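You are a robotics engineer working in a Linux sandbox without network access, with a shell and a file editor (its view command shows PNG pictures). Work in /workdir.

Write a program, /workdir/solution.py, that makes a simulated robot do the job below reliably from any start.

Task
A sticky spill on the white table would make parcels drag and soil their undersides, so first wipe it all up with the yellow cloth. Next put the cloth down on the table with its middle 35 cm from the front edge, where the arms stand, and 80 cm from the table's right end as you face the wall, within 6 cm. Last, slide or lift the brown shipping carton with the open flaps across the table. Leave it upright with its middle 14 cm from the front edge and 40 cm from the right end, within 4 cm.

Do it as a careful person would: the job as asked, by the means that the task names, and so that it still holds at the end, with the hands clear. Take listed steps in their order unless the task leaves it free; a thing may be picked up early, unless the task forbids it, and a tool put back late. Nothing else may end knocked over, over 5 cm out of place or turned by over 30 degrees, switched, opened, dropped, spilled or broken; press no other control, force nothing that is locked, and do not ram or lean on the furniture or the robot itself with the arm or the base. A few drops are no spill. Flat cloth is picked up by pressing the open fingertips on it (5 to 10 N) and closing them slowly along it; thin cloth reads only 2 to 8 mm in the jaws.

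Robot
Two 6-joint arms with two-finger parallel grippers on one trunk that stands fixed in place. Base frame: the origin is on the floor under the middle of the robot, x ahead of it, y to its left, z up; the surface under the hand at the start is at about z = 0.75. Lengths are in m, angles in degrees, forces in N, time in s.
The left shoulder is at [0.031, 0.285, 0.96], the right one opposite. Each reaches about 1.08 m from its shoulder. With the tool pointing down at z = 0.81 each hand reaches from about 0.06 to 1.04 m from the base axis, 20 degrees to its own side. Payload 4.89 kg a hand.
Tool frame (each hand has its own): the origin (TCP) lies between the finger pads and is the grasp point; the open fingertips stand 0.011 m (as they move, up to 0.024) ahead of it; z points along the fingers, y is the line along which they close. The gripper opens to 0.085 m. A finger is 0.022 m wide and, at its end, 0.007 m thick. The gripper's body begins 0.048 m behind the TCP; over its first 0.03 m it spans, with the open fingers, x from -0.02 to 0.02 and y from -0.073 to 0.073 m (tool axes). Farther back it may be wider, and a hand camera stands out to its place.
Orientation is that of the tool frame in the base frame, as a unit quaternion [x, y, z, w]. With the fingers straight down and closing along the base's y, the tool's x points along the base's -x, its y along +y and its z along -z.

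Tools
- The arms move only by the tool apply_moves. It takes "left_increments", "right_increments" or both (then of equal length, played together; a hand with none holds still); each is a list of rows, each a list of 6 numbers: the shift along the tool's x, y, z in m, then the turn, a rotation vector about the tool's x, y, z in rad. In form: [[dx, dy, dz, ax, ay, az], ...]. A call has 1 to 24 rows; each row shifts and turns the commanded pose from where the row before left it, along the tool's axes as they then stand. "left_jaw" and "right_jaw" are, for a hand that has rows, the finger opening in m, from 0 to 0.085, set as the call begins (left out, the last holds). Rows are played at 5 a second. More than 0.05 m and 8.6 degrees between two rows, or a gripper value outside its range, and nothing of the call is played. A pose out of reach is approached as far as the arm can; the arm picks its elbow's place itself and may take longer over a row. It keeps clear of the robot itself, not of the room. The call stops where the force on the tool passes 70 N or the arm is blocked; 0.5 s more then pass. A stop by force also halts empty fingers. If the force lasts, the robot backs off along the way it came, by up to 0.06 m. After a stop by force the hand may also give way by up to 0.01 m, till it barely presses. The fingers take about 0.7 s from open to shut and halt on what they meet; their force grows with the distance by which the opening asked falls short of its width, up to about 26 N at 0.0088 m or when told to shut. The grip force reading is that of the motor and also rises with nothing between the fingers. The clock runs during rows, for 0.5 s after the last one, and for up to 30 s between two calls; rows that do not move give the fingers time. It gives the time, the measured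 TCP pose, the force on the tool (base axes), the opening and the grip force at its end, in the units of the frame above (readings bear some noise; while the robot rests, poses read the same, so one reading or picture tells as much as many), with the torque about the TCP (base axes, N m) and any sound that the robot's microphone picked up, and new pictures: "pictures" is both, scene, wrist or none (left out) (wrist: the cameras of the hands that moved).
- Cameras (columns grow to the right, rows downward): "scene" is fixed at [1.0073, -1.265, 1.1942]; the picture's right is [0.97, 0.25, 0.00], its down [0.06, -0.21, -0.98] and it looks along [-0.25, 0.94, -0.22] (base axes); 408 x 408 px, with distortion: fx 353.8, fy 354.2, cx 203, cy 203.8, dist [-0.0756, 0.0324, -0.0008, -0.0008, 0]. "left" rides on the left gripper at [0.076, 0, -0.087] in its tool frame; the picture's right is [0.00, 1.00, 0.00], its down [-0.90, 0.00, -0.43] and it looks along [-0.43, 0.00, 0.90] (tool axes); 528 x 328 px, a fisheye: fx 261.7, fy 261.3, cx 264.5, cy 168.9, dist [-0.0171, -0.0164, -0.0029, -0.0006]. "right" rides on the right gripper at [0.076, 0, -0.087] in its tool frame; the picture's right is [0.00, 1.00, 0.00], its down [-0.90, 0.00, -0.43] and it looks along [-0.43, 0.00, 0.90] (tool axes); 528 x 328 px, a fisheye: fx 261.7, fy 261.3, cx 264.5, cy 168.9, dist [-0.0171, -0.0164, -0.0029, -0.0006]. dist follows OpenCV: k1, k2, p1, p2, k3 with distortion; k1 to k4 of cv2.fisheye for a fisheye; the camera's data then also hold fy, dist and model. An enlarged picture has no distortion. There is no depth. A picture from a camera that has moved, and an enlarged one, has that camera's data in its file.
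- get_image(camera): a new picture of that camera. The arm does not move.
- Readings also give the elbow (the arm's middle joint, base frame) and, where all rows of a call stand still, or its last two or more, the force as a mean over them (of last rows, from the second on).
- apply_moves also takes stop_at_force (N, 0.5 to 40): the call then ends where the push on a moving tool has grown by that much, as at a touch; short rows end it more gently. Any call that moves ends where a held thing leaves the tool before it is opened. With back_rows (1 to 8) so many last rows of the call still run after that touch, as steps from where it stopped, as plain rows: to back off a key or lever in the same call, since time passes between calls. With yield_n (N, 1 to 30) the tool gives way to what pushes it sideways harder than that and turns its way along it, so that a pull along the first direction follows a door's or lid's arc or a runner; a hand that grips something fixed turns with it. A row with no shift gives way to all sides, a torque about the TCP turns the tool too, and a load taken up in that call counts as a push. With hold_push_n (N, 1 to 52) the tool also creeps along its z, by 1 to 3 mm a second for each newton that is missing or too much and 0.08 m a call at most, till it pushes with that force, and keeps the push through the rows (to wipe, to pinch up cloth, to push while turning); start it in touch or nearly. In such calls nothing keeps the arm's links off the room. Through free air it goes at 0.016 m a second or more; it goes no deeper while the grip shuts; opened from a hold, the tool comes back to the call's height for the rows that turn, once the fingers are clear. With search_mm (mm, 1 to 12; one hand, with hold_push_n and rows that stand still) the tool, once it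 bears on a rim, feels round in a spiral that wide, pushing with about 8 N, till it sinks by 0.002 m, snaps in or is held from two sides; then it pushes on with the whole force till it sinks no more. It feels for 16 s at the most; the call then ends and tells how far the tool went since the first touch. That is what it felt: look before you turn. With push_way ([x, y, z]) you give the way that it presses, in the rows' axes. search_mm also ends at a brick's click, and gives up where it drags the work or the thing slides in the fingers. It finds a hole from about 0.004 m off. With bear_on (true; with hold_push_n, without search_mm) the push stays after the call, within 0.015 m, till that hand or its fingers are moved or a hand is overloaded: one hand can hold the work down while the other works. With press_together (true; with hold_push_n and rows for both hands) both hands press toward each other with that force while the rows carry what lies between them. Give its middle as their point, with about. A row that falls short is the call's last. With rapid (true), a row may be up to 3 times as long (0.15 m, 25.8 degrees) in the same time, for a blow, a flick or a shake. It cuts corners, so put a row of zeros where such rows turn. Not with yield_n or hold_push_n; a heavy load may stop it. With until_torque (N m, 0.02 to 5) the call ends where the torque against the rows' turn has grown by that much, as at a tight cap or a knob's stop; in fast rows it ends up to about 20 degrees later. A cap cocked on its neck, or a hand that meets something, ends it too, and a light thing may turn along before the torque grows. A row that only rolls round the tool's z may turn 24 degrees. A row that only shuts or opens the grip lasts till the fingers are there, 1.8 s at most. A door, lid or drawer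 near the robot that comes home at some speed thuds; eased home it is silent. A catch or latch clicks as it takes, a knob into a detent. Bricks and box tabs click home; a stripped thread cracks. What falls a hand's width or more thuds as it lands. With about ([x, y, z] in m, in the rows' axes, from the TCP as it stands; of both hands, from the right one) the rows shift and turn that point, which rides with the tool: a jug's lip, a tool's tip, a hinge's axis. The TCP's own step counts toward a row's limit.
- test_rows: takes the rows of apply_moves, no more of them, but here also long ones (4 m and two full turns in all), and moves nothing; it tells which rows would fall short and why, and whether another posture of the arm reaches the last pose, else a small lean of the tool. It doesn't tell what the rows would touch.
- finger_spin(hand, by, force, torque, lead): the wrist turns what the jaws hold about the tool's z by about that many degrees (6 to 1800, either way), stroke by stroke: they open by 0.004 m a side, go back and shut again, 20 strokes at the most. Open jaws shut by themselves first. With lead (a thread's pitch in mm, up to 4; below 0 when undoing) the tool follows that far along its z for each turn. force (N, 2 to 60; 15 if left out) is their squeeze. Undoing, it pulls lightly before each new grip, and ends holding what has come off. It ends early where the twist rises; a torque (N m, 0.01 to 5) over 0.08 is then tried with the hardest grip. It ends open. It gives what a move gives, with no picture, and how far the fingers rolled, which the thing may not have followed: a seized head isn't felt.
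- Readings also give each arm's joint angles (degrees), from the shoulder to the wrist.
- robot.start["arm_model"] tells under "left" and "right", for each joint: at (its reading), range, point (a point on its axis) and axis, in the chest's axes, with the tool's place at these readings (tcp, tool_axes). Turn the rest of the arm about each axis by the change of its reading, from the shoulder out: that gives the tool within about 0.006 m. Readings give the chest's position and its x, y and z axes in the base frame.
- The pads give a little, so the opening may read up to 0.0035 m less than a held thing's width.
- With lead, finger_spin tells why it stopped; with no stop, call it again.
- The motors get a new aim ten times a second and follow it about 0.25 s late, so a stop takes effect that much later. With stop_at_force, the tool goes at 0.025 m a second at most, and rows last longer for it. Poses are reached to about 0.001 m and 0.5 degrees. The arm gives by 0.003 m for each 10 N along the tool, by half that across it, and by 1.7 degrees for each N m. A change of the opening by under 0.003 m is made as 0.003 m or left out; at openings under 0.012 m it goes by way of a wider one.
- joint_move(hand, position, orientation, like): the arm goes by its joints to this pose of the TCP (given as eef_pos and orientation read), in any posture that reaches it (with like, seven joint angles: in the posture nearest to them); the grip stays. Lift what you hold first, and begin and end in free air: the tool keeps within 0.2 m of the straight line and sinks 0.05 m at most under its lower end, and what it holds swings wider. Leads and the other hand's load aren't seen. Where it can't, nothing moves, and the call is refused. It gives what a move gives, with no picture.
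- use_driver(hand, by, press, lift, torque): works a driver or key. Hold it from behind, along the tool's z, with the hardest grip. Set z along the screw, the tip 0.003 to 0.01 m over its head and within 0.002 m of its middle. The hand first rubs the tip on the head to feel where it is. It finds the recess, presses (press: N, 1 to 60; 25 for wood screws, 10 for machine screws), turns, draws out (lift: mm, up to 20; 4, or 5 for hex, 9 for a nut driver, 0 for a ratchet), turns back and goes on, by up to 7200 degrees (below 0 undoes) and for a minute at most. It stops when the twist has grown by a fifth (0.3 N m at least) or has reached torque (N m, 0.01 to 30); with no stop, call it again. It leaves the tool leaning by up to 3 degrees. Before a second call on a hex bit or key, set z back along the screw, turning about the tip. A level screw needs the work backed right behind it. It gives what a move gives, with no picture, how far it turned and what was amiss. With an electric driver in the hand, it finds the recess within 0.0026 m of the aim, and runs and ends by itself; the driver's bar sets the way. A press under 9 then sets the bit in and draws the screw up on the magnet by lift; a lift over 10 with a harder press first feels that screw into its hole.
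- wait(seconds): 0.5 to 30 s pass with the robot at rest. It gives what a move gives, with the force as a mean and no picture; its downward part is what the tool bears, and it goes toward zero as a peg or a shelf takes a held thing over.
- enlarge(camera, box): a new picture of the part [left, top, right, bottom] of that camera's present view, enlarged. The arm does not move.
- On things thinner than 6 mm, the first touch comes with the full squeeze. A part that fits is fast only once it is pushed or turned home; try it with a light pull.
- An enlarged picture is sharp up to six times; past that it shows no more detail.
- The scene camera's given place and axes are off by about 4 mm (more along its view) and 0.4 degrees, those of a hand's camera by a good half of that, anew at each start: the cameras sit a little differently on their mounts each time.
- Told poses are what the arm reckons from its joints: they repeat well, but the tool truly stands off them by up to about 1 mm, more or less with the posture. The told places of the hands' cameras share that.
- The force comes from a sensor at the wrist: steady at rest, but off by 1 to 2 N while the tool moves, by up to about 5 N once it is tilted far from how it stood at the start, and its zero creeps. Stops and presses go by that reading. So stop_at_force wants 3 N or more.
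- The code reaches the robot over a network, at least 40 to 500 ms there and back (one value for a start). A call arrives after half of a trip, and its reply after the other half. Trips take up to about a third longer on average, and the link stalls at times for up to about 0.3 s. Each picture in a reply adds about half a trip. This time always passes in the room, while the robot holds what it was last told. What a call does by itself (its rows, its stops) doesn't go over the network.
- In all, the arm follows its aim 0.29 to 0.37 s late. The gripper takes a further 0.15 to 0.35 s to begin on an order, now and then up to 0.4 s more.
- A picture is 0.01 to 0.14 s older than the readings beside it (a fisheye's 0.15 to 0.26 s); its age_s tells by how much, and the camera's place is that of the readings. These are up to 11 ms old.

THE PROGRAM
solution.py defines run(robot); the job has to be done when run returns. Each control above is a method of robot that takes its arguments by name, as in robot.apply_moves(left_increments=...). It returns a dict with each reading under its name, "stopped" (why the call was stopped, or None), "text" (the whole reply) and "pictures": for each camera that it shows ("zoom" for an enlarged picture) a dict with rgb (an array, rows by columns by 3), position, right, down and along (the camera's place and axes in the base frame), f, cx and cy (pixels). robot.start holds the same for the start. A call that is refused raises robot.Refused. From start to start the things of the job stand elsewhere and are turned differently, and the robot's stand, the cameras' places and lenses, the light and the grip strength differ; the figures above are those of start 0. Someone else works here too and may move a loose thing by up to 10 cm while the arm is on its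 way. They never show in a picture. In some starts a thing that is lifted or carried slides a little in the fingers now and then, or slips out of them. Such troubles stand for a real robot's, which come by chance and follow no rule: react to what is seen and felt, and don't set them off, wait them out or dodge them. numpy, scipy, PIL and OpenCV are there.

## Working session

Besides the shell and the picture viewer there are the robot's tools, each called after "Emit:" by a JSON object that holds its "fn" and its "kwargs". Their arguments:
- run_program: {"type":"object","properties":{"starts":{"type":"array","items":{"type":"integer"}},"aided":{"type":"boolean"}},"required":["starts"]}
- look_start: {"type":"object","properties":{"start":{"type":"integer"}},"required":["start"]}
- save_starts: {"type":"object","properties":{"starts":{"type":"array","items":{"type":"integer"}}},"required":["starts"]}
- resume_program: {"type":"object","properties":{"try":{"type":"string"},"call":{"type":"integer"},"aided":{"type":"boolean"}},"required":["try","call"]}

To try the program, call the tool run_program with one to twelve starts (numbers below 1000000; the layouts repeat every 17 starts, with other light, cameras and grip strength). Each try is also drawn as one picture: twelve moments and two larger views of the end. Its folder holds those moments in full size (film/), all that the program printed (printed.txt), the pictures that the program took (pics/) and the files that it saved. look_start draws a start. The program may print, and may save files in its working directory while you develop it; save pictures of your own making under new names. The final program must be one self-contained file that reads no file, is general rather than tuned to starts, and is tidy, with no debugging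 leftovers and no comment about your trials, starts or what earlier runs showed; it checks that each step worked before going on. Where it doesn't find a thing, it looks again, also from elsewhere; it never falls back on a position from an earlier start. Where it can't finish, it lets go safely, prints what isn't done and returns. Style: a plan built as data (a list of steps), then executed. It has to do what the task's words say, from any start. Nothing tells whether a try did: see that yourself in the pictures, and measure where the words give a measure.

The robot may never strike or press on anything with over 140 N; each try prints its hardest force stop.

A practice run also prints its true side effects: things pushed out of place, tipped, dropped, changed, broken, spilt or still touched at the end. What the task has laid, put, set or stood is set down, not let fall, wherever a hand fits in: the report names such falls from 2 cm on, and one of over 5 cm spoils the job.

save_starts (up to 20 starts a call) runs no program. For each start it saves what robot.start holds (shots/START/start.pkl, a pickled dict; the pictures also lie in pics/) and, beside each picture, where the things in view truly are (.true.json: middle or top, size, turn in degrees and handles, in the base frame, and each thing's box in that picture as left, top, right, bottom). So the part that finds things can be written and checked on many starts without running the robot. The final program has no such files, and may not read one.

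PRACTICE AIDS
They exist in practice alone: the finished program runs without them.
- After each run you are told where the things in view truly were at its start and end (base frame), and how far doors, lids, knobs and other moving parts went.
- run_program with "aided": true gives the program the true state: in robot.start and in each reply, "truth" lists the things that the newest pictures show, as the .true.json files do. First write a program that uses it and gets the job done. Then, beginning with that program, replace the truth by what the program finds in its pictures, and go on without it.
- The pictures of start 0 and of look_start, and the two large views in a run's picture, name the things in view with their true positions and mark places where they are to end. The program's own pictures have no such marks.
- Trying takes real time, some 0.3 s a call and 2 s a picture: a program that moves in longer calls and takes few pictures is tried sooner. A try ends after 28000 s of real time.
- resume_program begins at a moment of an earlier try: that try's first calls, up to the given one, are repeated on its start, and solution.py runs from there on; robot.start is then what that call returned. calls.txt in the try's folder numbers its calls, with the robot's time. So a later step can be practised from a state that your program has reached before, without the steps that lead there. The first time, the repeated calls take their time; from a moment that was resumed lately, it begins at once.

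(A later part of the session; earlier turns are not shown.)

View /workdir/dev/o.png

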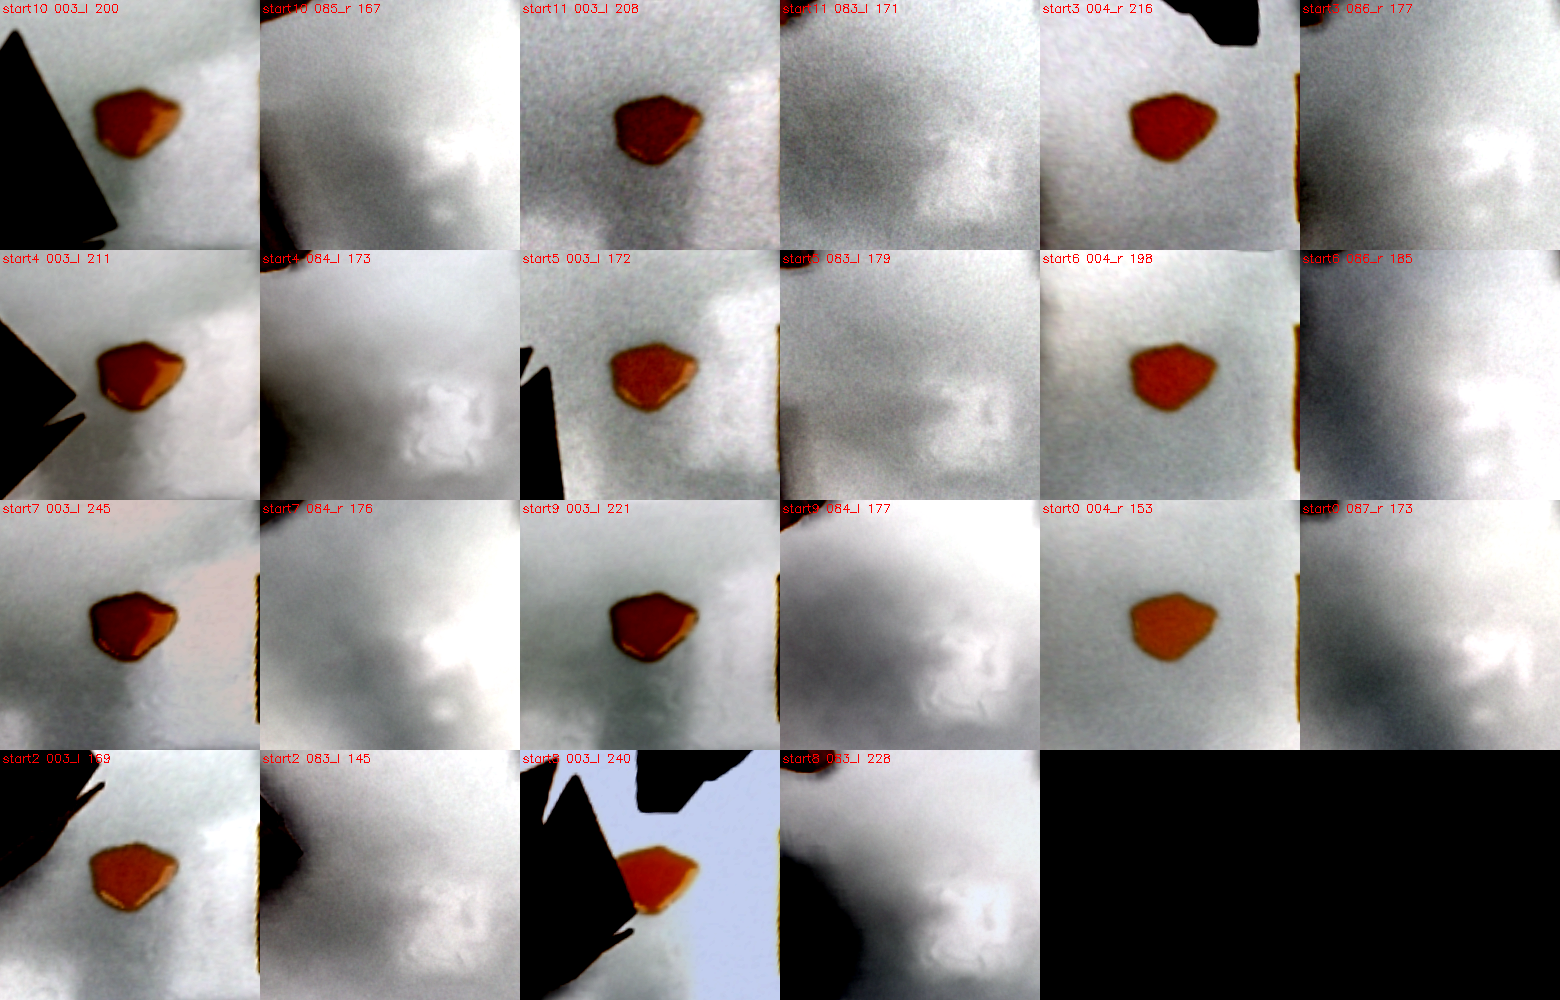

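Emit:
{"fn": "run_program", "kwargs": {"starts": [1,12,13,14,15,16,1003,2017,30411,777]}}

```text
start 1: the program ran to its end; ended at 255 s after 93 calls; force stops 0; side effects: none; picture: runs/011_start1/film.png
truly, at the start (base frame, m): polishing cloth middle [0.603, -0.252, 0.751], its own corners [[0.525, -0.179, 0.751], [0.531, -0.326, 0.753], [0.678, -0.324, 0.753], [0.672, -0.176, 0.751]], 100% lying open; white table top top [0.98, 0.27, 0.75], turned -90.0 degrees; mailing carton middle [0.586, 0.41, 0.781], turned 145.0 degrees; table front strip top [0.575, 0.05, 0.75], turned -90.0 degrees; mailing carton left flap middle [0.656, 0.361, 0.843], turned to 7.0 degrees (shut -90.0, open 60.0); mailing carton back flap middle [0.549, 0.358, 0.848], turned to 4.0 degrees (shut -90.0, open 60.0); mailing carton front flap middle [0.624, 0.463, 0.848], turned to 6.0 degrees (shut -90.0, open 60.0); mailing carton right flap middle [0.517, 0.459, 0.843], turned to 5.0 degrees (shut -90.0, open 60.0); postal scale tare button middle [0.744, -0.335, 0.769], slid to -0.0 (shut 0.0, open 0.002); tiny string bell middle [0.863, 0.305, 0.761], turned to 0.1 degrees (shut 0.0, open 360.0); pen middle [0.765, -0.425, 0.755], turned -30.0 degrees; postal scale middle [0.83, -0.28, 0.759], turned -90.0 degrees; tiny chain bell middle [0.875, 0.167, 0.756], turned to 0.0 degrees (shut 0.0, open 360.0); brass turtle middle [0.833, 0.511, 0.757], turned -50.0 degrees; packing card middle [0.78, -0.56, 0.75], turned -93.0 degrees; small string bell middle [0.99, 0.365, 0.764], turned to -3.0 degrees (shut 0.0, open 360.0)
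truly, at the end (base frame, m): polishing cloth middle [0.786, 0.08, 0.757], its own corners [[0.737, 0.081, 0.751], [0.745, 0.036, 0.751], [0.845, 0.047, 0.751], [0.827, 0.122, 0.751]], 42% lying open; white table top top [0.98, 0.27, 0.75], turned -90.0 degrees; mailing carton middle [0.578, -0.328, 0.781], turned 145.0 degrees; table front strip top [0.575, 0.05, 0.75], turned -90.0 degrees; mailing carton back flap middle [0.541, -0.381, 0.848], turned to 4.0 degrees (shut -90.0, open 60.0); mailing carton right flap middle [0.51, -0.281, 0.844], turned to 0.1 degrees (shut -90.0, open 60.0); mailing carton left flap middle [0.648, -0.378, 0.843], turned to 7.3 degrees (shut -90.0, open 60.0)
truly, parts that move: mailing carton left flap turns from -90 (shut) to 60 (open) degrees: 7 at the start, 7 to 7.3 on the way, 7.3 at the end; mailing carton back flap turns from -90 (shut) to 60 (open) degrees: 4 at the start, 4 to 4 on the way, 4 at the end; mailing carton front flap turns from -90 (shut) to 60 (open) degrees: 6 at the start, 6 to 6 on the way, 6 at the end; mailing carton right flap turns from -90 (shut) to 60 (open) degrees: 5 at the start, 0 to 5 on the way, 0.1 at the end; postal scale tare button slides from 0 (shut) to 2 (open) mm: -0 at the start, -0 to -0 on the way, -0 at the end; tiny string bell turns from 0 (shut) to 360 (open) degrees: 0.1 at the start, 0.1 to 0.1 on the way, 0.1 at the end; tiny chain bell turns from 0 (shut) to 360 (open) degrees: 0 at the start, 0 to 0 on the way, 0 at the end; small string bell turns from 0 (shut) to 360 (open) degrees: -3 at the start, -3 to -3 on the way, -3 at the end
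table corner [ 0.437 -0.73 ], cloth [ 0.602 -0.253], spill [ 0.62  -0.054], carton [  0.586   0.406 146.   ]
find the things: done
pick up the cloth: done
stains left: 0.0 cm2
wipe up the spill: done
cloth at [0.349 0.806] from the front edge and right end
put the cloth down: done
stains left: 0.0 cm2
see that the table is clean: done
carton at [0.144 0.401] from the front edge and right end
slide the carton: done
cloth at [0.349 0.806] from the front edge and right end
see that the cloth is still in place: done
clear the hands: done
The job is done.

start 12: the program ran to its end; ended at 273 s after 91 calls; force stops 0; side effects: none; picture: runs/011_start12/film.png
truly, at the start (base frame, m): polishing cloth middle [0.553, -0.203, 0.751], its own corners [[0.475, -0.129, 0.751], [0.481, -0.276, 0.753], [0.628, -0.274, 0.753], [0.622, -0.127, 0.751]], 100% lying open; white table top top [0.93, 0.32, 0.75], turned -90.0 degrees; mailing carton middle [0.638, 0.331, 0.781], turned -160.0 degrees; table front strip top [0.525, 0.1, 0.75], turned -90.0 degrees; mailing carton right flap middle [0.558, 0.302, 0.843], turned to 5.0 degrees (shut -90.0, open 60.0); mailing carton back flap middle [0.66, 0.271, 0.848], turned to 4.0 degrees (shut -90.0, open 60.0); mailing carton front flap middle [0.616, 0.392, 0.848], turned to 6.0 degrees (shut -90.0, open 60.0); mailing carton left flap middle [0.719, 0.36, 0.843], turned to 7.0 degrees (shut -90.0, open 60.0); postal scale tare button middle [0.694, -0.285, 0.769], slid to -0.0 (shut 0.0, open 0.002); tiny string bell middle [0.813, 0.354, 0.761], turned to 0.1 degrees (shut 0.0, open 360.0); pen middle [0.715, -0.375, 0.755], turned -30.0 degrees; postal scale middle [0.78, -0.23, 0.759], turned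 -90.0 degrees; tiny chain bell middle [0.825, 0.217, 0.756], turned to 0.0 degrees (shut 0.0, open 360.0); brass turtle middle [0.783, 0.561, 0.757], turned -50.0 degrees; packing card middle [0.73, -0.51, 0.75], turned -93.0 degrees; small chain bell middle [0.876, 0.119, 0.756], turned to -0.2 degrees (shut 0.0, open 360.0)
truly, at the end (base frame, m): polishing cloth middle [0.74, 0.134, 0.761], its own corners [[0.726, 0.156, 0.751], [0.686, 0.118, 0.751], [0.793, 0.109, 0.751], [0.768, 0.148, 0.752]], 28% lying open; white table top top [0.93, 0.32, 0.75], turned -90.0 degrees; mailing carton middle [0.525, -0.285, 0.781], turned -162.0 degrees; table front strip top [0.525, 0.1, 0.75], turned -90.0 degrees; mailing carton back flap middle [0.545, -0.346, 0.848], turned to 4.1 degrees (shut -90.0, open 60.0); mailing carton right flap middle [0.445, -0.312, 0.843], turned to 5.0 degrees (shut -90.0, open 60.0)
truly, parts that move: mailing carton right flap turns from -90 (shut) to 60 (open) degrees: 5 at the start, 5 to 5 on the way, 5 at the end; mailing carton back flap turns from -90 (shut) to 60 (open) degrees: 4 at the start, 4 to 4.1 on the way, 4.1 at the end; mailing carton front flap turns from -90 (shut) to 60 (open) degrees: 6 at the start, -0.2 to 6 on the way, 0.3 at the end; mailing carton left flap turns from -90 (shut) to 60 (open) degrees: 7 at the start, 7 to 7 on the way, 7 at the end; postal scale tare button slides from 0 (shut) to 2 (open) mm: -0 at the start, -0 to -0 on the way, -0 at the end; tiny string bell turns from 0 (shut) to 360 (open) degrees: 0.1 at the start, 0.1 to 0.1 on the way, 0.1 at the end; tiny chain bell turns from 0 (shut) to 360 (open) degrees: 0 at the start, 0 to 0 on the way, 0 at the end; small chain bell turns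 from 0 (shut) to 360 (open) degrees: -0.2 at the start, -0.2 to -0.2 on the way, -0.2 at the end
table corner [ 0.389 -0.685], cloth [ 0.555 -0.208], spill [ 0.573 -0.008], carton [ 0.64  0.33 20.  ]
find the things: done
pick up the cloth: done
stains left: 0.0 cm2
wipe up the spill: done
cloth at [0.346 0.821] from the front edge and right end
put the cloth down: done
stains left: 0.0 cm2
see that the table is clean: done
carton at [0.142 0.392] from the front edge and right end
slide the carton: done
cloth at [0.347 0.821] from the front edge and right end
see that the cloth is still in place: done
clear the hands: done
The job is done.

start 13: the program ran to its end; ended at 266 s after 96 calls; force stops 0; side effects: none; picture: runs/011_start13/film.png
truly, at the start (base frame, m): polishing cloth middle [0.653, -0.203, 0.751], its own corners [[0.575, -0.129, 0.751], [0.581, -0.276, 0.753], [0.728, -0.274, 0.753], [0.722, -0.127, 0.751]], 100% lying open; white table top top [1.03, 0.32, 0.75], turned -90.0 degrees; mailing carton middle [0.716, 0.492, 0.781], turned 84.0 degrees; table front strip top [0.625, 0.1, 0.75], turned -90.0 degrees; mailing carton left flap middle [0.708, 0.407, 0.843], turned to 7.0 degrees (shut -90.0, open 60.0); postal scale tare button middle [0.794, -0.285, 0.769], slid to -0.0 (shut 0.0, open 0.002); pen middle [0.815, -0.375, 0.755], turned -30.0 degrees; mailing carton back flap middle [0.652, 0.498, 0.848], turned to 4.0 degrees (shut -90.0, open 60.0); mailing carton front flap middle [0.781, 0.485, 0.848], turned to 6.0 degrees (shut -90.0, open 60.0); postal scale middle [0.88, -0.23, 0.759], turned -90.0 degrees; packing card middle [0.83, -0.51, 0.75], turned -93.0 degrees; mailing carton right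 flap middle [0.725, 0.576, 0.843], turned to 5.0 degrees (shut -90.0, open 60.0)
truly, at the end (base frame, m): polishing cloth middle [0.836, 0.104, 0.758], its own corners [[0.771, 0.11, 0.751], [0.801, 0.079, 0.751], [0.887, 0.1, 0.751], [0.87, 0.133, 0.756]], 48% lying open; white table top top [1.03, 0.32, 0.75], turned -90.0 degrees; mailing carton middle [0.616, -0.292, 0.781], turned 82.0 degrees; table front strip top [0.625, 0.1, 0.75], turned -90.0 degrees; mailing carton left flap middle [0.605, -0.377, 0.843], turned to 7.1 degrees (shut -90.0, open 60.0); mailing carton back flap middle [0.552, -0.284, 0.848], turned to 4.0 degrees (shut -90.0, open 60.0)
truly, parts that move: mailing carton left flap turns from -90 (shut) to 60 (open) degrees: 7 at the start, 7 to 7.1 on the way, 7.1 at the end; postal scale tare button slides from 0 (shut) to 2 (open) mm: -0 at the start, -0 to -0 on the way, -0 at the end; mailing carton back flap turns from -90 (shut) to 60 (open) degrees: 4 at the start, 4 to 4 on the way, 4 at the end; mailing carton front flap turns from -90 (shut) to 60 (open) degrees: 6 at the start, 6 to 6 on the way, 6 at the end; mailing carton right flap turns from -90 (shut) to 60 (open) degrees: 5 at the start, -0 to 5 on the way, 0.1 at the end; tiny chain bell turns from 0 (shut) to 360 (open) degrees: 0 at the start, 0 to 0 on the way, 0 at the end; medium chain bell clapper turns from -25 (shut) to 25 (open) degrees: 0 at the start, 0 to 0 on the way, 0 at the end; medium chain bell turns from 0 (shut) to 360 (open) degrees: -1.3 at the start, -1.3 to -1.3 on the way, -1.3 at the end
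table corner [ 0.483 -0.689], cloth [ 0.648 -0.204], spill [ 0.668 -0.005], carton [ 0.712  0.485 83.5  ]
find the things: done
pick up the cloth: done
stains left: 0.0 cm2
wipe up the spill: done
cloth at [0.342 0.792] from the front edge and right end
put the cloth down: done
stains left: 0.0 cm2
see that the table is clean: done
carton at [0.127 0.393] from the front edge and right end
slide the carton: done
cloth at [0.342 0.792] from the front edge and right end
see that the cloth is still in place: done
clear the hands: done
The job is done.

start 14: the program ran to its end; ended at 257 s after 96 calls; force stops 0; side effects: none; picture: runs/011_start14/film.png
truly, at the start (base frame, m): polishing cloth middle [0.603, -0.203, 0.751], its own corners [[0.525, -0.129, 0.751], [0.531, -0.276, 0.753], [0.678, -0.274, 0.753], [0.672, -0.127, 0.751]], 100% lying open; white table top top [0.98, 0.32, 0.75], turned -90.0 degrees; mailing carton middle [0.67, 0.44, 0.781], turned 155.0 degrees; table front strip top [0.575, 0.1, 0.75], turned -90.0 degrees; mailing carton back flap middle [0.643, 0.382, 0.848], turned to 4.0 degrees (shut -90.0, open 60.0); mailing carton right flap middle [0.593, 0.475, 0.843], turned to 5.0 degrees (shut -90.0, open 60.0); mailing carton left flap middle [0.748, 0.404, 0.843], turned to 7.0 degrees (shut -90.0, open 60.0); mailing carton front flap middle [0.697, 0.499, 0.848], turned to 6.0 degrees (shut -90.0, open 60.0); postal scale tare button middle [0.744, -0.285, 0.769], slid to -0.0 (shut 0.0, open 0.002); pen middle [0.765, -0.375, 0.755], turned -30.0 degrees
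truly, at the end (base frame, m): polishing cloth middle [0.788, 0.103, 0.758], its own corners [[0.73, 0.118, 0.753], [0.746, 0.088, 0.751], [0.802, 0.083, 0.753], [0.844, 0.136, 0.751]], 40% lying open; white table top top [0.98, 0.32, 0.75], turned -90.0 degrees; mailing carton middle [0.571, -0.282, 0.781], turned 155.0 degrees; table front strip top [0.575, 0.1, 0.75], turned -90.0 degrees; mailing carton back flap middle [0.544, -0.34, 0.848], turned to 4.0 degrees (shut -90.0, open 60.0)
truly, parts that move: mailing carton back flap turns from -90 (shut) to 60 (open) degrees: 4 at the start, 4 to 4 on the way, 4 at the end; mailing carton right flap turns from -90 (shut) to 60 (open) degrees: 5 at the start, -0.1 to 5 on the way, 0.1 at the end; mailing carton left flap turns from -90 (shut) to 60 (open) degrees: 7 at the start, 7 to 7.2 on the way, 7.2 at the end; mailing carton front flap turns from -90 (shut) to 60 (open) degrees: 6 at the start, 6 to 6 on the way, 6 at the end; postal scale tare button slides from 0 (shut) to 2 (open) mm: -0 at the start, -0 to -0 on the way, -0 at the end; tiny chain bell turns from 0 (shut) to 360 (open) degrees: 0 at the start, 0 to 0 on the way, 0 at the end; small chain bell turns from 0 (shut) to 360 (open) degrees: -0.2 at the start, -0.2 to -0.2 on the way, -0.2 at the end; medium chain bell turns from 0 (shut) to 360 (open) degrees: -1.3 at the start, -1.3 to -1.3 on the way, -1.3 at the end
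table corner [ 0.428 -0.68 ], cloth [ 0.593 -0.202], spill [ 0.612 -0.001], carton [  0.674   0.432 155.   ]
find the things: done
pick up the cloth: done
stains left: 0.0 cm2
wipe up the spill: done
cloth at [0.352 0.79 ] from the front edge and right end
put the cloth down: done
stains left: 0.0 cm2
see that the table is clean: done
carton at [0.138 0.399] from the front edge and right end
slide the carton: done
cloth at [0.352 0.79 ] from the front edge and right end
see that the cloth is still in place: done
clear the hands: done
The job is done.

start 15: the program ran to its end; ended at 223 s after 88 calls; force stops 0; side effects: none; picture: runs/011_start15/film.png
truly, at the start (base frame, m): polishing cloth middle [0.603, -0.153, 0.751], its own corners [[0.525, -0.079, 0.751], [0.531, -0.226, 0.753], [0.678, -0.224, 0.753], [0.672, -0.077, 0.751]], 100% lying open; white table top top [0.98, 0.37, 0.75], turned -90.0 degrees; mailing carton middle [0.538, 0.281, 0.781], turned 125.0 degrees; table front strip top [0.575, 0.15, 0.75], turned -90.0 degrees; mailing carton front flap middle [0.592, 0.318, 0.848], turned to 6.0 degrees (shut -90.0, open 60.0); mailing carton left flap middle [0.587, 0.211, 0.843], turned to 7.0 degrees (shut -90.0, open 60.0); mailing carton back flap middle [0.485, 0.244, 0.848], turned to 4.0 degrees (shut -90.0, open 60.0); mailing carton right flap middle [0.49, 0.35, 0.843], turned to 5.0 degrees (shut -90.0, open 60.0); postal scale tare button middle [0.744, -0.235, 0.769], slid to -0.0 (shut 0.0, open 0.002); postal scale middle [0.83, -0.18, 0.759], turned -90.0 degrees; pen middle [0.765, -0.325, 0.755], turned -30.0 degrees; tiny chain bell middle [0.875, 0.267, 0.756], turned to 0.0 degrees (shut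 0.0, open 360.0); tiny string bell middle [0.863, 0.404, 0.761], turned to 0.1 degrees (shut 0.0, open 360.0); packing card middle [0.78, -0.46, 0.75], turned -93.0 degrees; small chain bell middle [0.926, 0.169, 0.756], turned to -0.2 degrees (shut 0.0, open 360.0); mini cow bell clip jaw middle [1.004, 0.251, 0.793], turned to -0.0 degrees (shut 0.0, open 32.0)
truly, at the end (base frame, m): polishing cloth middle [0.792, 0.169, 0.758], its own corners [[0.763, 0.198, 0.752], [0.74, 0.156, 0.751], [0.834, 0.138, 0.751], [0.843, 0.181, 0.756]], 39% lying open; white table top top [0.98, 0.37, 0.75], turned -90.0 degrees; mailing carton middle [0.579, -0.231, 0.781], turned 125.0 degrees; table front strip top [0.575, 0.15, 0.75], turned -90.0 degrees; mailing carton back flap middle [0.527, -0.268, 0.848], turned to 4.0 degrees (shut -90.0, open 60.0)
truly, parts that move: mailing carton front flap turns from -90 (shut) to 60 (open) degrees: 6 at the start, 6 to 6 on the way, 6 at the end; mailing carton left flap turns from -90 (shut) to 60 (open) degrees: 7 at the start, 7 to 7 on the way, 7 at the end; mailing carton back flap turns from -90 (shut) to 60 (open) degrees: 4 at the start, 4 to 4 on the way, 4 at the end; mailing carton right flap turns from -90 (shut) to 60 (open) degrees: 5 at the start, -0.4 to 5 on the way, -0.4 at the end; postal scale tare button slides from 0 (shut) to 2 (open) mm: -0 at the start, -0 to -0 on the way, -0 at the end; tiny chain bell turns from 0 (shut) to 360 (open) degrees: 0 at the start, 0 to 0 on the way, 0 at the end; tiny string bell turns from 0 (shut) to 360 (open) degrees: 0.1 at the start, 0.1 to 0.1 on the way, 0.1 at the end; small chain bell turns from 0 (shut) to 360 (open) degrees: -0.2 at the start, -0.2 to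 -0.2 on the way, -0.2 at the end
table corner [ 0.439 -0.63 ], cloth [ 0.602 -0.156], spill [0.623 0.048], carton [  0.537   0.282 125.   ]
find the things: done
pick up the cloth: done
stains left: 0.0 cm2
wipe up the spill: done
cloth at [0.354 0.801] from the front edge and right end
put the cloth down: done
stains left: 0.0 cm2
see that the table is clean: done
carton at [0.146 0.392] from the front edge and right end
slide the carton: done
cloth at [0.353 0.802] from the front edge and right end
see that the cloth is still in place: done
clear the hands: done
The job is done.

start 16: the program ran to its end; ended at 266 s after 92 calls; force stops 0; side effects: none; picture: runs/011_start16/film.png
truly, at the start (base frame, m): polishing cloth middle [0.603, -0.253, 0.751], its own corners [[0.525, -0.179, 0.751], [0.531, -0.326, 0.753], [0.678, -0.324, 0.753], [0.672, -0.177, 0.751]], 100% lying open; white table top top [0.98, 0.27, 0.75], turned -90.0 degrees; mailing carton middle [0.542, 0.486, 0.781], turned 85.0 degrees; table front strip top [0.575, 0.05, 0.75], turned -90.0 degrees; mailing carton left flap middle [0.534, 0.4, 0.843], turned to 7.0 degrees (shut -90.0, open 60.0); mailing carton front flap middle [0.607, 0.48, 0.848], turned to 6.0 degrees (shut -90.0, open 60.0); mailing carton back flap middle [0.478, 0.492, 0.848], turned to 4.0 degrees (shut -90.0, open 60.0); postal scale tare button middle [0.744, -0.335, 0.769], slid to -0.0 (shut 0.0, open 0.002); mailing carton right flap middle [0.55, 0.57, 0.843], turned to 5.0 degrees (shut -90.0, open 60.0); tiny string bell middle [0.863, 0.304, 0.761], turned to 0.1 degrees (shut 0.0, open 360.0); postal scale middle [0.83, -0.28, 0.759], turned -90.0 degrees; tiny chain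 bell middle [0.875, 0.167, 0.756], turned to 0.0 degrees (shut 0.0, open 360.0); pen middle [0.765, -0.425, 0.755], turned -30.0 degrees
truly, at the end (base frame, m): polishing cloth middle [0.79, 0.067, 0.757], its own corners [[0.729, 0.085, 0.754], [0.743, 0.034, 0.751], [0.847, 0.042, 0.751], [0.839, 0.095, 0.751]], 38% lying open; white table top top [0.98, 0.27, 0.75], turned -90.0 degrees; mailing carton middle [0.575, -0.33, 0.781], turned 85.0 degrees; table front strip top [0.575, 0.05, 0.75], turned -90.0 degrees; mailing carton left flap middle [0.567, -0.415, 0.843], turned to 7.8 degrees (shut -90.0, open 60.0); mailing carton back flap middle [0.511, -0.324, 0.848], turned to 4.0 degrees (shut -90.0, open 60.0); mailing carton front flap middle [0.64, -0.336, 0.848], turned to 6.0 degrees (shut -90.0, open 60.0)
truly, parts that move: mailing carton left flap turns from -90 (shut) to 60 (open) degrees: 7 at the start, 7 to 7.8 on the way, 7.8 at the end; mailing carton front flap turns from -90 (shut) to 60 (open) degrees: 6 at the start, 6 to 6 on the way, 6 at the end; mailing carton back flap turns from -90 (shut) to 60 (open) degrees: 4 at the start, 4 to 4 on the way, 4 at the end; postal scale tare button slides from 0 (shut) to 2 (open) mm: -0 at the start, -0 to -0 on the way, -0 at the end; mailing carton right flap turns from -90 (shut) to 60 (open) degrees: 5 at the start, -0.1 to 5 on the way, 0.2 at the end; tiny string bell turns from 0 (shut) to 360 (open) degrees: 0.1 at the start, 0.1 to 0.1 on the way, 0.1 at the end; tiny chain bell turns from 0 (shut) to 360 (open) degrees: 0 at the start, 0 to 0 on the way, 0 at the end; medium chain bell turns from 0 (shut) to 360 (open) degrees: -1.3 at the start, -1.3 to -1.3 on the way, -1.3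 at the end
table corner [ 0.439 -0.732], cloth [ 0.603 -0.253], spill [ 0.62  -0.053], carton [ 0.544  0.484 84.5  ]
find the things: done
pick up the cloth: done
stains left: 0.0 cm2
wipe up the spill: done
cloth at [0.35  0.802] from the front edge and right end
put the cloth down: done
stains left: 0.0 cm2
see that the table is clean: done
carton at [0.137 0.403] from the front edge and right end
slide the carton: done
cloth at [0.35  0.802] from the front edge and right end
see that the cloth is still in place: done
clear the hands: done
The job is done.

start 1003: the program ran to its end; ended at 248 s after 91 calls; force stops 0; side effects: none; picture: runs/011_start1003/film.png
truly, at the start (base frame, m): polishing cloth middle [0.553, -0.253, 0.751], its own corners [[0.475, -0.179, 0.751], [0.481, -0.326, 0.753], [0.628, -0.324, 0.753], [0.622, -0.177, 0.751]], 100% lying open; white table top top [0.93, 0.27, 0.75], turned -90.0 degrees; mailing carton middle [0.587, 0.227, 0.781], turned -9.0 degrees; table front strip top [0.525, 0.05, 0.75], turned -90.0 degrees; mailing carton front flap middle [0.577, 0.162, 0.848], turned to 6.0 degrees (shut -90.0, open 60.0); mailing carton left flap middle [0.502, 0.24, 0.843], turned to 7.0 degrees (shut -90.0, open 60.0); mailing carton right flap middle [0.671, 0.214, 0.843], turned to 5.0 degrees (shut -90.0, open 60.0); mailing carton back flap middle [0.597, 0.29, 0.848], turned to 4.0 degrees (shut -90.0, open 60.0); postal scale tare button middle [0.694, -0.335, 0.769], slid to -0.0 (shut 0.0, open 0.002); pen middle [0.715, -0.425, 0.755], turned -30.0 degrees; postal scale middle [0.78, -0.28, 0.759], turned -90.0 degrees; packing card middle [0.73, -0.56, 0.75], turned -93.0 degrees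; tiny chain bell middle [0.825, 0.167, 0.756], turned to 0.0 degrees (shut 0.0, open 360.0); fragile stamp middle [0.75, -0.675, 0.786], turned -82.0 degrees; tiny string bell middle [0.813, 0.304, 0.761], turned to 0.1 degrees (shut 0.0, open 360.0); small chain bell middle [0.876, 0.069, 0.756], turned to -0.2 degrees (shut 0.0, open 360.0)
truly, at the end (base frame, m): polishing cloth middle [0.739, 0.069, 0.757], its own corners [[0.678, 0.064, 0.751], [0.694, 0.035, 0.753], [0.8, 0.074, 0.751], [0.778, 0.093, 0.751]], 43% lying open; white table top top [0.93, 0.27, 0.75], turned -90.0 degrees; mailing carton middle [0.528, -0.329, 0.781], turned -9.0 degrees; table front strip top [0.525, 0.05, 0.75], turned -90.0 degrees; mailing carton front flap middle [0.519, -0.391, 0.848], turned to 1.0 degrees (shut -90.0, open 60.0); mailing carton left flap middle [0.444, -0.316, 0.843], turned to 7.0 degrees (shut -90.0, open 60.0); mailing carton right flap middle [0.612, -0.342, 0.843], turned to 5.0 degrees (shut -90.0, open 60.0)
truly, parts that move: mailing carton front flap turns from -90 (shut) to 60 (open) degrees: 6 at the start, 0.3 to 6 on the way, 1 at the end; mailing carton left flap turns from -90 (shut) to 60 (open) degrees: 7 at the start, 7 to 7 on the way, 7 at the end; mailing carton right flap turns from -90 (shut) to 60 (open) degrees: 5 at the start, 5 to 5 on the way, 5 at the end; mailing carton back flap turns from -90 (shut) to 60 (open) degrees: 4 at the start, 4 to 4.2 on the way, 4.2 at the end; postal scale tare button slides from 0 (shut) to 2 (open) mm: -0 at the start, -0 to -0 on the way, -0 at the end; tiny chain bell turns from 0 (shut) to 360 (open) degrees: 0 at the start, 0 to 0 on the way, 0 at the end; tiny string bell turns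 from 0 (shut) to 360 (open) degrees: 0.1 at the start, 0.1 to 0.1 on the way, 0.1 at the end; small chain bell turns from 0 (shut) to 360 (open) degrees: -0.2 at the start, -0.2 to -0.2 on the way, -0.2 at the end
table corner [ 0.388 -0.729], cloth [ 0.552 -0.256], spill [ 0.571 -0.056], carton [ 0.584  0.225 -8.5  ]
find the things: done
pick up the cloth: done
stains left: 0.0 cm2
wipe up the spill: done
cloth at [0.35  0.804] from the front edge and right end
put the cloth down: done
stains left: 0.0 cm2
see that the table is clean: done
carton at [0.14  0.405] from the front edge and right end
slide the carton: done
cloth at [0.35  0.804] from the front edge and right end
see that the cloth is still in place: done
clear the hands: done
The job is done.

start 2017: the program ran to its end; ended at 232 s after 89 calls; force stops 0; side effects: none; picture: runs/011_start2017/film.png
truly, at the start (base frame, m): polishing cloth middle [0.603, -0.152, 0.751], its own corners [[0.525, -0.079, 0.751], [0.531, -0.226, 0.753], [0.678, -0.224, 0.753], [0.672, -0.076, 0.751]], 100% lying open; white table top top [0.98, 0.37, 0.75], turned -90.0 degrees; mailing carton middle [0.584, 0.429, 0.781], turned 28.0 degrees; table front strip top [0.575, 0.15, 0.75], turned -90.0 degrees; mailing carton front flap middle [0.614, 0.371, 0.848], turned to 6.0 degrees (shut -90.0, open 60.0); mailing carton left flap middle [0.508, 0.389, 0.843], turned to 7.0 degrees (shut -90.0, open 60.0); mailing carton back flap middle [0.554, 0.486, 0.848], turned to 4.0 degrees (shut -90.0, open 60.0); mailing carton right flap middle [0.659, 0.468, 0.843], turned to 5.0 degrees (shut -90.0, open 60.0); postal scale tare button middle [0.744, -0.235, 0.769], slid to -0.0 (shut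 0.0, open 0.002); tiny string bell middle [0.863, 0.405, 0.761], turned to 0.1 degrees (shut 0.0, open 360.0); pen middle [0.765, -0.325, 0.755], turned -30.0 degrees; tiny chain bell middle [0.875, 0.267, 0.756], turned to 0.0 degrees (shut 0.0, open 360.0); postal scale middle [0.83, -0.18, 0.759], turned -90.0 degrees
truly, at the end (base frame, m): polishing cloth middle [0.791, 0.176, 0.76], its own corners [[0.75, 0.187, 0.753], [0.747, 0.144, 0.751], [0.846, 0.166, 0.753], [0.805, 0.2, 0.751]], 26% lying open; white table top top [0.98, 0.37, 0.75], turned -90.0 degrees; mailing carton middle [0.575, -0.238, 0.781], turned 26.0 degrees; table front strip top [0.575, 0.15, 0.75], turned -90.0 degrees; mailing carton left flap middle [0.498, -0.277, 0.843], turned to 7.0 degrees (shut -90.0, open 60.0)
truly, parts that move: mailing carton front flap turns from -90 (shut) to 60 (open) degrees: 6 at the start, 6 to 6 on the way, 6 at the end; mailing carton left flap turns from -90 (shut) to 60 (open) degrees: 7 at the start, 7 to 7 on the way, 7 at the end; mailing carton back flap turns from -90 (shut) to 60 (open) degrees: 4 at the start, -0.4 to 4 on the way, 1 at the end; mailing carton right flap turns from -90 (shut) to 60 (open) degrees: 5 at the start, 5 to 5 on the way, 5 at the end; postal scale tare button slides from 0 (shut) to 2 (open) mm: -0 at the start, -0 to -0 on the way, -0 at the end; tiny string bell turns from 0 (shut) to 360 (open) degrees: 0.1 at the start, 0.1 to 0.1 on the way, 0.1 at the end; tiny chain bell turns from 0 (shut) to 360 (open) degrees: 0 at the start, 0 to 0 on the way, 0 at the end; small chain bell turns from 0 (shut) to 360 (open) degrees: -0.2 at the start, -0.2 to -0.2 on the way, -0.2 at the end
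table corner [ 0.438 -0.637], cloth [ 0.602 -0.158], spill [0.627 0.042], carton [ 0.59   0.428 26.5  ]
find the things: done
pick up the cloth: done
stains left: 0.0 cm2
wipe up the spill: done
cloth at [0.347 0.813] from the front edge and right end
put the cloth down: done
stains left: 0.0 cm2
see that the table is clean: done
carton at [0.137 0.394] from the front edge and right end
slide the carton: done
cloth at [0.347 0.812] from the front edge and right end
see that the cloth is still in place: done
clear the hands: done
The job is done.

start 30411: the program ran to its end; ended at 224 s after 88 calls; force stops 0; side effects: none; picture: runs/011_start30411/film.png
truly, at the start (base frame, m): polishing cloth middle [0.603, -0.153, 0.751], its own corners [[0.525, -0.079, 0.751], [0.531, -0.226, 0.753], [0.678, -0.224, 0.753], [0.672, -0.077, 0.751]], 100% lying open; white table top top [0.98, 0.37, 0.75], turned -90.0 degrees; mailing carton middle [0.538, 0.281, 0.781], turned 125.0 degrees; table front strip top [0.575, 0.15, 0.75], turned -90.0 degrees; mailing carton front flap middle [0.592, 0.318, 0.848], turned to 6.0 degrees (shut -90.0, open 60.0); mailing carton left flap middle [0.587, 0.211, 0.843], turned to 7.0 degrees (shut -90.0, open 60.0); mailing carton right flap middle [0.49, 0.35, 0.843], turned to 5.0 degrees (shut -90.0, open 60.0); mailing carton back flap middle [0.485, 0.244, 0.848], turned to 4.0 degrees (shut -90.0, open 60.0); postal scale tare button middle [0.744, -0.235, 0.769], slid to -0.0 (shut 0.0, open 0.002); tiny string bell middle [0.863, 0.404, 0.761], turned to 0.1 degrees (shut 0.0, open 360.0); tiny chain bell middle [0.875, 0.267, 0.756], turned to 0.0 degrees (shut 0.0, open 360.0); pen middle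 [0.765, -0.325, 0.755], turned -30.0 degrees; postal scale middle [0.83, -0.18, 0.759], turned -90.0 degrees; brass turtle middle [0.833, 0.611, 0.757], turned -50.0 degrees; packing card middle [0.78, -0.46, 0.75], turned -93.0 degrees; small string bell middle [0.991, 0.465, 0.764], turned to -3.0 degrees (shut 0.0, open 360.0)
truly, at the end (base frame, m): polishing cloth middle [0.793, 0.18, 0.76], its own corners [[0.761, 0.215, 0.751], [0.735, 0.159, 0.751], [0.849, 0.177, 0.751], [0.826, 0.186, 0.754]], 32% lying open; white table top top [0.98, 0.37, 0.75], turned -90.0 degrees; mailing carton middle [0.58, -0.233, 0.781], turned 124.0 degrees; table front strip top [0.575, 0.15, 0.75], turned -90.0 degrees; mailing carton back flap middle [0.527, -0.269, 0.848], turned to 4.0 degrees (shut -90.0, open 60.0)
truly, parts that move: mailing carton front flap turns from -90 (shut) to 60 (open) degrees: 6 at the start, 6 to 6 on the way, 6 at the end; mailing carton left flap turns from -90 (shut) to 60 (open) degrees: 7 at the start, 7 to 7.5 on the way, 7.5 at the end; mailing carton right flap turns from -90 (shut) to 60 (open) degrees: 5 at the start, -0.3 to 5 on the way, 0.1 at the end; mailing carton back flap turns from -90 (shut) to 60 (open) degrees: 4 at the start, 4 to 4 on the way, 4 at the end; postal scale tare button slides from 0 (shut) to 2 (open) mm: -0 at the start, -0 to -0 on the way, -0 at the end; tiny string bell turns from 0 (shut) to 360 (open) degrees: 0.1 at the start, 0.1 to 0.1 on the way, 0.1 at the end; tiny chain bell turns from 0 (shut) to 360 (open) degrees: 0 at the start, 0 to 0 on the way, 0 at the end; small string bell turns from 0 (shut) to 360 (open) degrees: -3 at the start, -3 to -3 on the way, -3 at the end
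table corner [ 0.439 -0.633], cloth [ 0.601 -0.152], spill [0.618 0.049], carton [  0.538   0.28  125.   ]
find the things: done
pick up the cloth: done
stains left: 0.0 cm2
wipe up the spill: done
cloth at [0.349 0.812] from the front edge and right end
put the cloth down: done
stains left: 0.0 cm2
see that the table is clean: done
carton at [0.144 0.396] from the front edge and right end
slide the carton: done
cloth at [0.35  0.811] from the front edge and right end
see that the cloth is still in place: done
clear the hands: done
The job is done.

start 777: the program ran to its end; ended at 261 s after 91 calls; force stops 0; side effects: none; picture: runs/011_start777/film.png
truly, at the start (base frame, m): polishing cloth middle [0.553, -0.203, 0.751], its own corners [[0.475, -0.129, 0.751], [0.481, -0.276, 0.753], [0.628, -0.274, 0.753], [0.622, -0.127, 0.751]], 100% lying open; white table top top [0.93, 0.32, 0.75], turned -90.0 degrees; mailing carton middle [0.638, 0.331, 0.781], turned -160.0 degrees; table front strip top [0.525, 0.1, 0.75], turned -90.0 degrees; mailing carton back flap middle [0.66, 0.271, 0.848], turned to 4.0 degrees (shut -90.0, open 60.0); mailing carton right flap middle [0.558, 0.302, 0.843], turned to 5.0 degrees (shut -90.0, open 60.0); mailing carton front flap middle [0.616, 0.392, 0.848], turned to 6.0 degrees (shut -90.0, open 60.0); mailing carton left flap middle [0.719, 0.36, 0.843], turned to 7.0 degrees (shut -90.0, open 60.0); postal scale tare button middle [0.694, -0.285, 0.769], slid to -0.0 (shut 0.0, open 0.002); pen middle [0.715, -0.375, 0.755], turned -30.0 degrees; postal scale middle [0.78, -0.23, 0.759], turned -90.0 degrees; tiny string bell middle [0.813, 0.354, 0.761], turned to 0.1 degrees (shut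 0.0, open 360.0); tiny chain bell middle [0.825, 0.217, 0.756], turned to 0.0 degrees (shut 0.0, open 360.0); packing card middle [0.73, -0.51, 0.75], turned -93.0 degrees; small chain bell middle [0.876, 0.119, 0.756], turned to -0.2 degrees (shut 0.0, open 360.0); mini cow bell clip jaw middle [0.954, 0.201, 0.793], turned to -0.0 degrees (shut 0.0, open 32.0)
truly, at the end (base frame, m): polishing cloth middle [0.742, 0.118, 0.758], its own corners [[0.699, 0.167, 0.751], [0.684, 0.104, 0.751], [0.796, 0.1, 0.751], [0.794, 0.153, 0.751]], 40% lying open; white table top top [0.93, 0.32, 0.75], turned -90.0 degrees; mailing carton middle [0.526, -0.282, 0.781], turned -161.0 degrees; table front strip top [0.525, 0.1, 0.75], turned -90.0 degrees; mailing carton right flap middle [0.446, -0.311, 0.843], turned to 5.0 degrees (shut -90.0, open 60.0); mailing carton back flap middle [0.547, -0.343, 0.848], turned to 4.1 degrees (shut -90.0, open 60.0)
truly, parts that move: mailing carton back flap turns from -90 (shut) to 60 (open) degrees: 4 at the start, 4 to 4.1 on the way, 4.1 at the end; mailing carton right flap turns from -90 (shut) to 60 (open) degrees: 5 at the start, 5 to 5 on the way, 5 at the end; mailing carton front flap turns from -90 (shut) to 60 (open) degrees: 6 at the start, -0.2 to 6 on the way, 0.3 at the end; mailing carton left flap turns from -90 (shut) to 60 (open) degrees: 7 at the start, 7 to 7 on the way, 7 at the end; postal scale tare button slides from 0 (shut) to 2 (open) mm: -0 at the start, -0 to -0 on the way, -0 at the end; tiny string bell turns from 0 (shut) to 360 (open) degrees: 0.1 at the start, 0.1 to 0.1 on the way, 0.1 at the end; tiny chain bell turns from 0 (shut) to 360 (open) degrees: 0 at the start, 0 to 0 on the way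, 0 at the end; small chain bell turns from 0 (shut) to 360 (open) degrees: -0.2 at the start, -0.2 to -0.2 on the way, -0.2 at the end
table corner [ 0.388 -0.679], cloth [ 0.555 -0.2  ], spill [0.573 0.001], carton [ 0.637  0.333 20.   ]
find the things: done
pick up the cloth: done
stains left: 0.0 cm2
wipe up the spill: done
cloth at [0.352 0.799] from the front edge and right end
put the cloth down: done
stains left: 0.0 cm2
see that the table is clean: done
carton at [0.141 0.399] from the front edge and right end
slide the carton: done
cloth at [0.353 0.799] from the front edge and right end
see that the cloth is still in place: done
clear the hands: done
The job is done.
```

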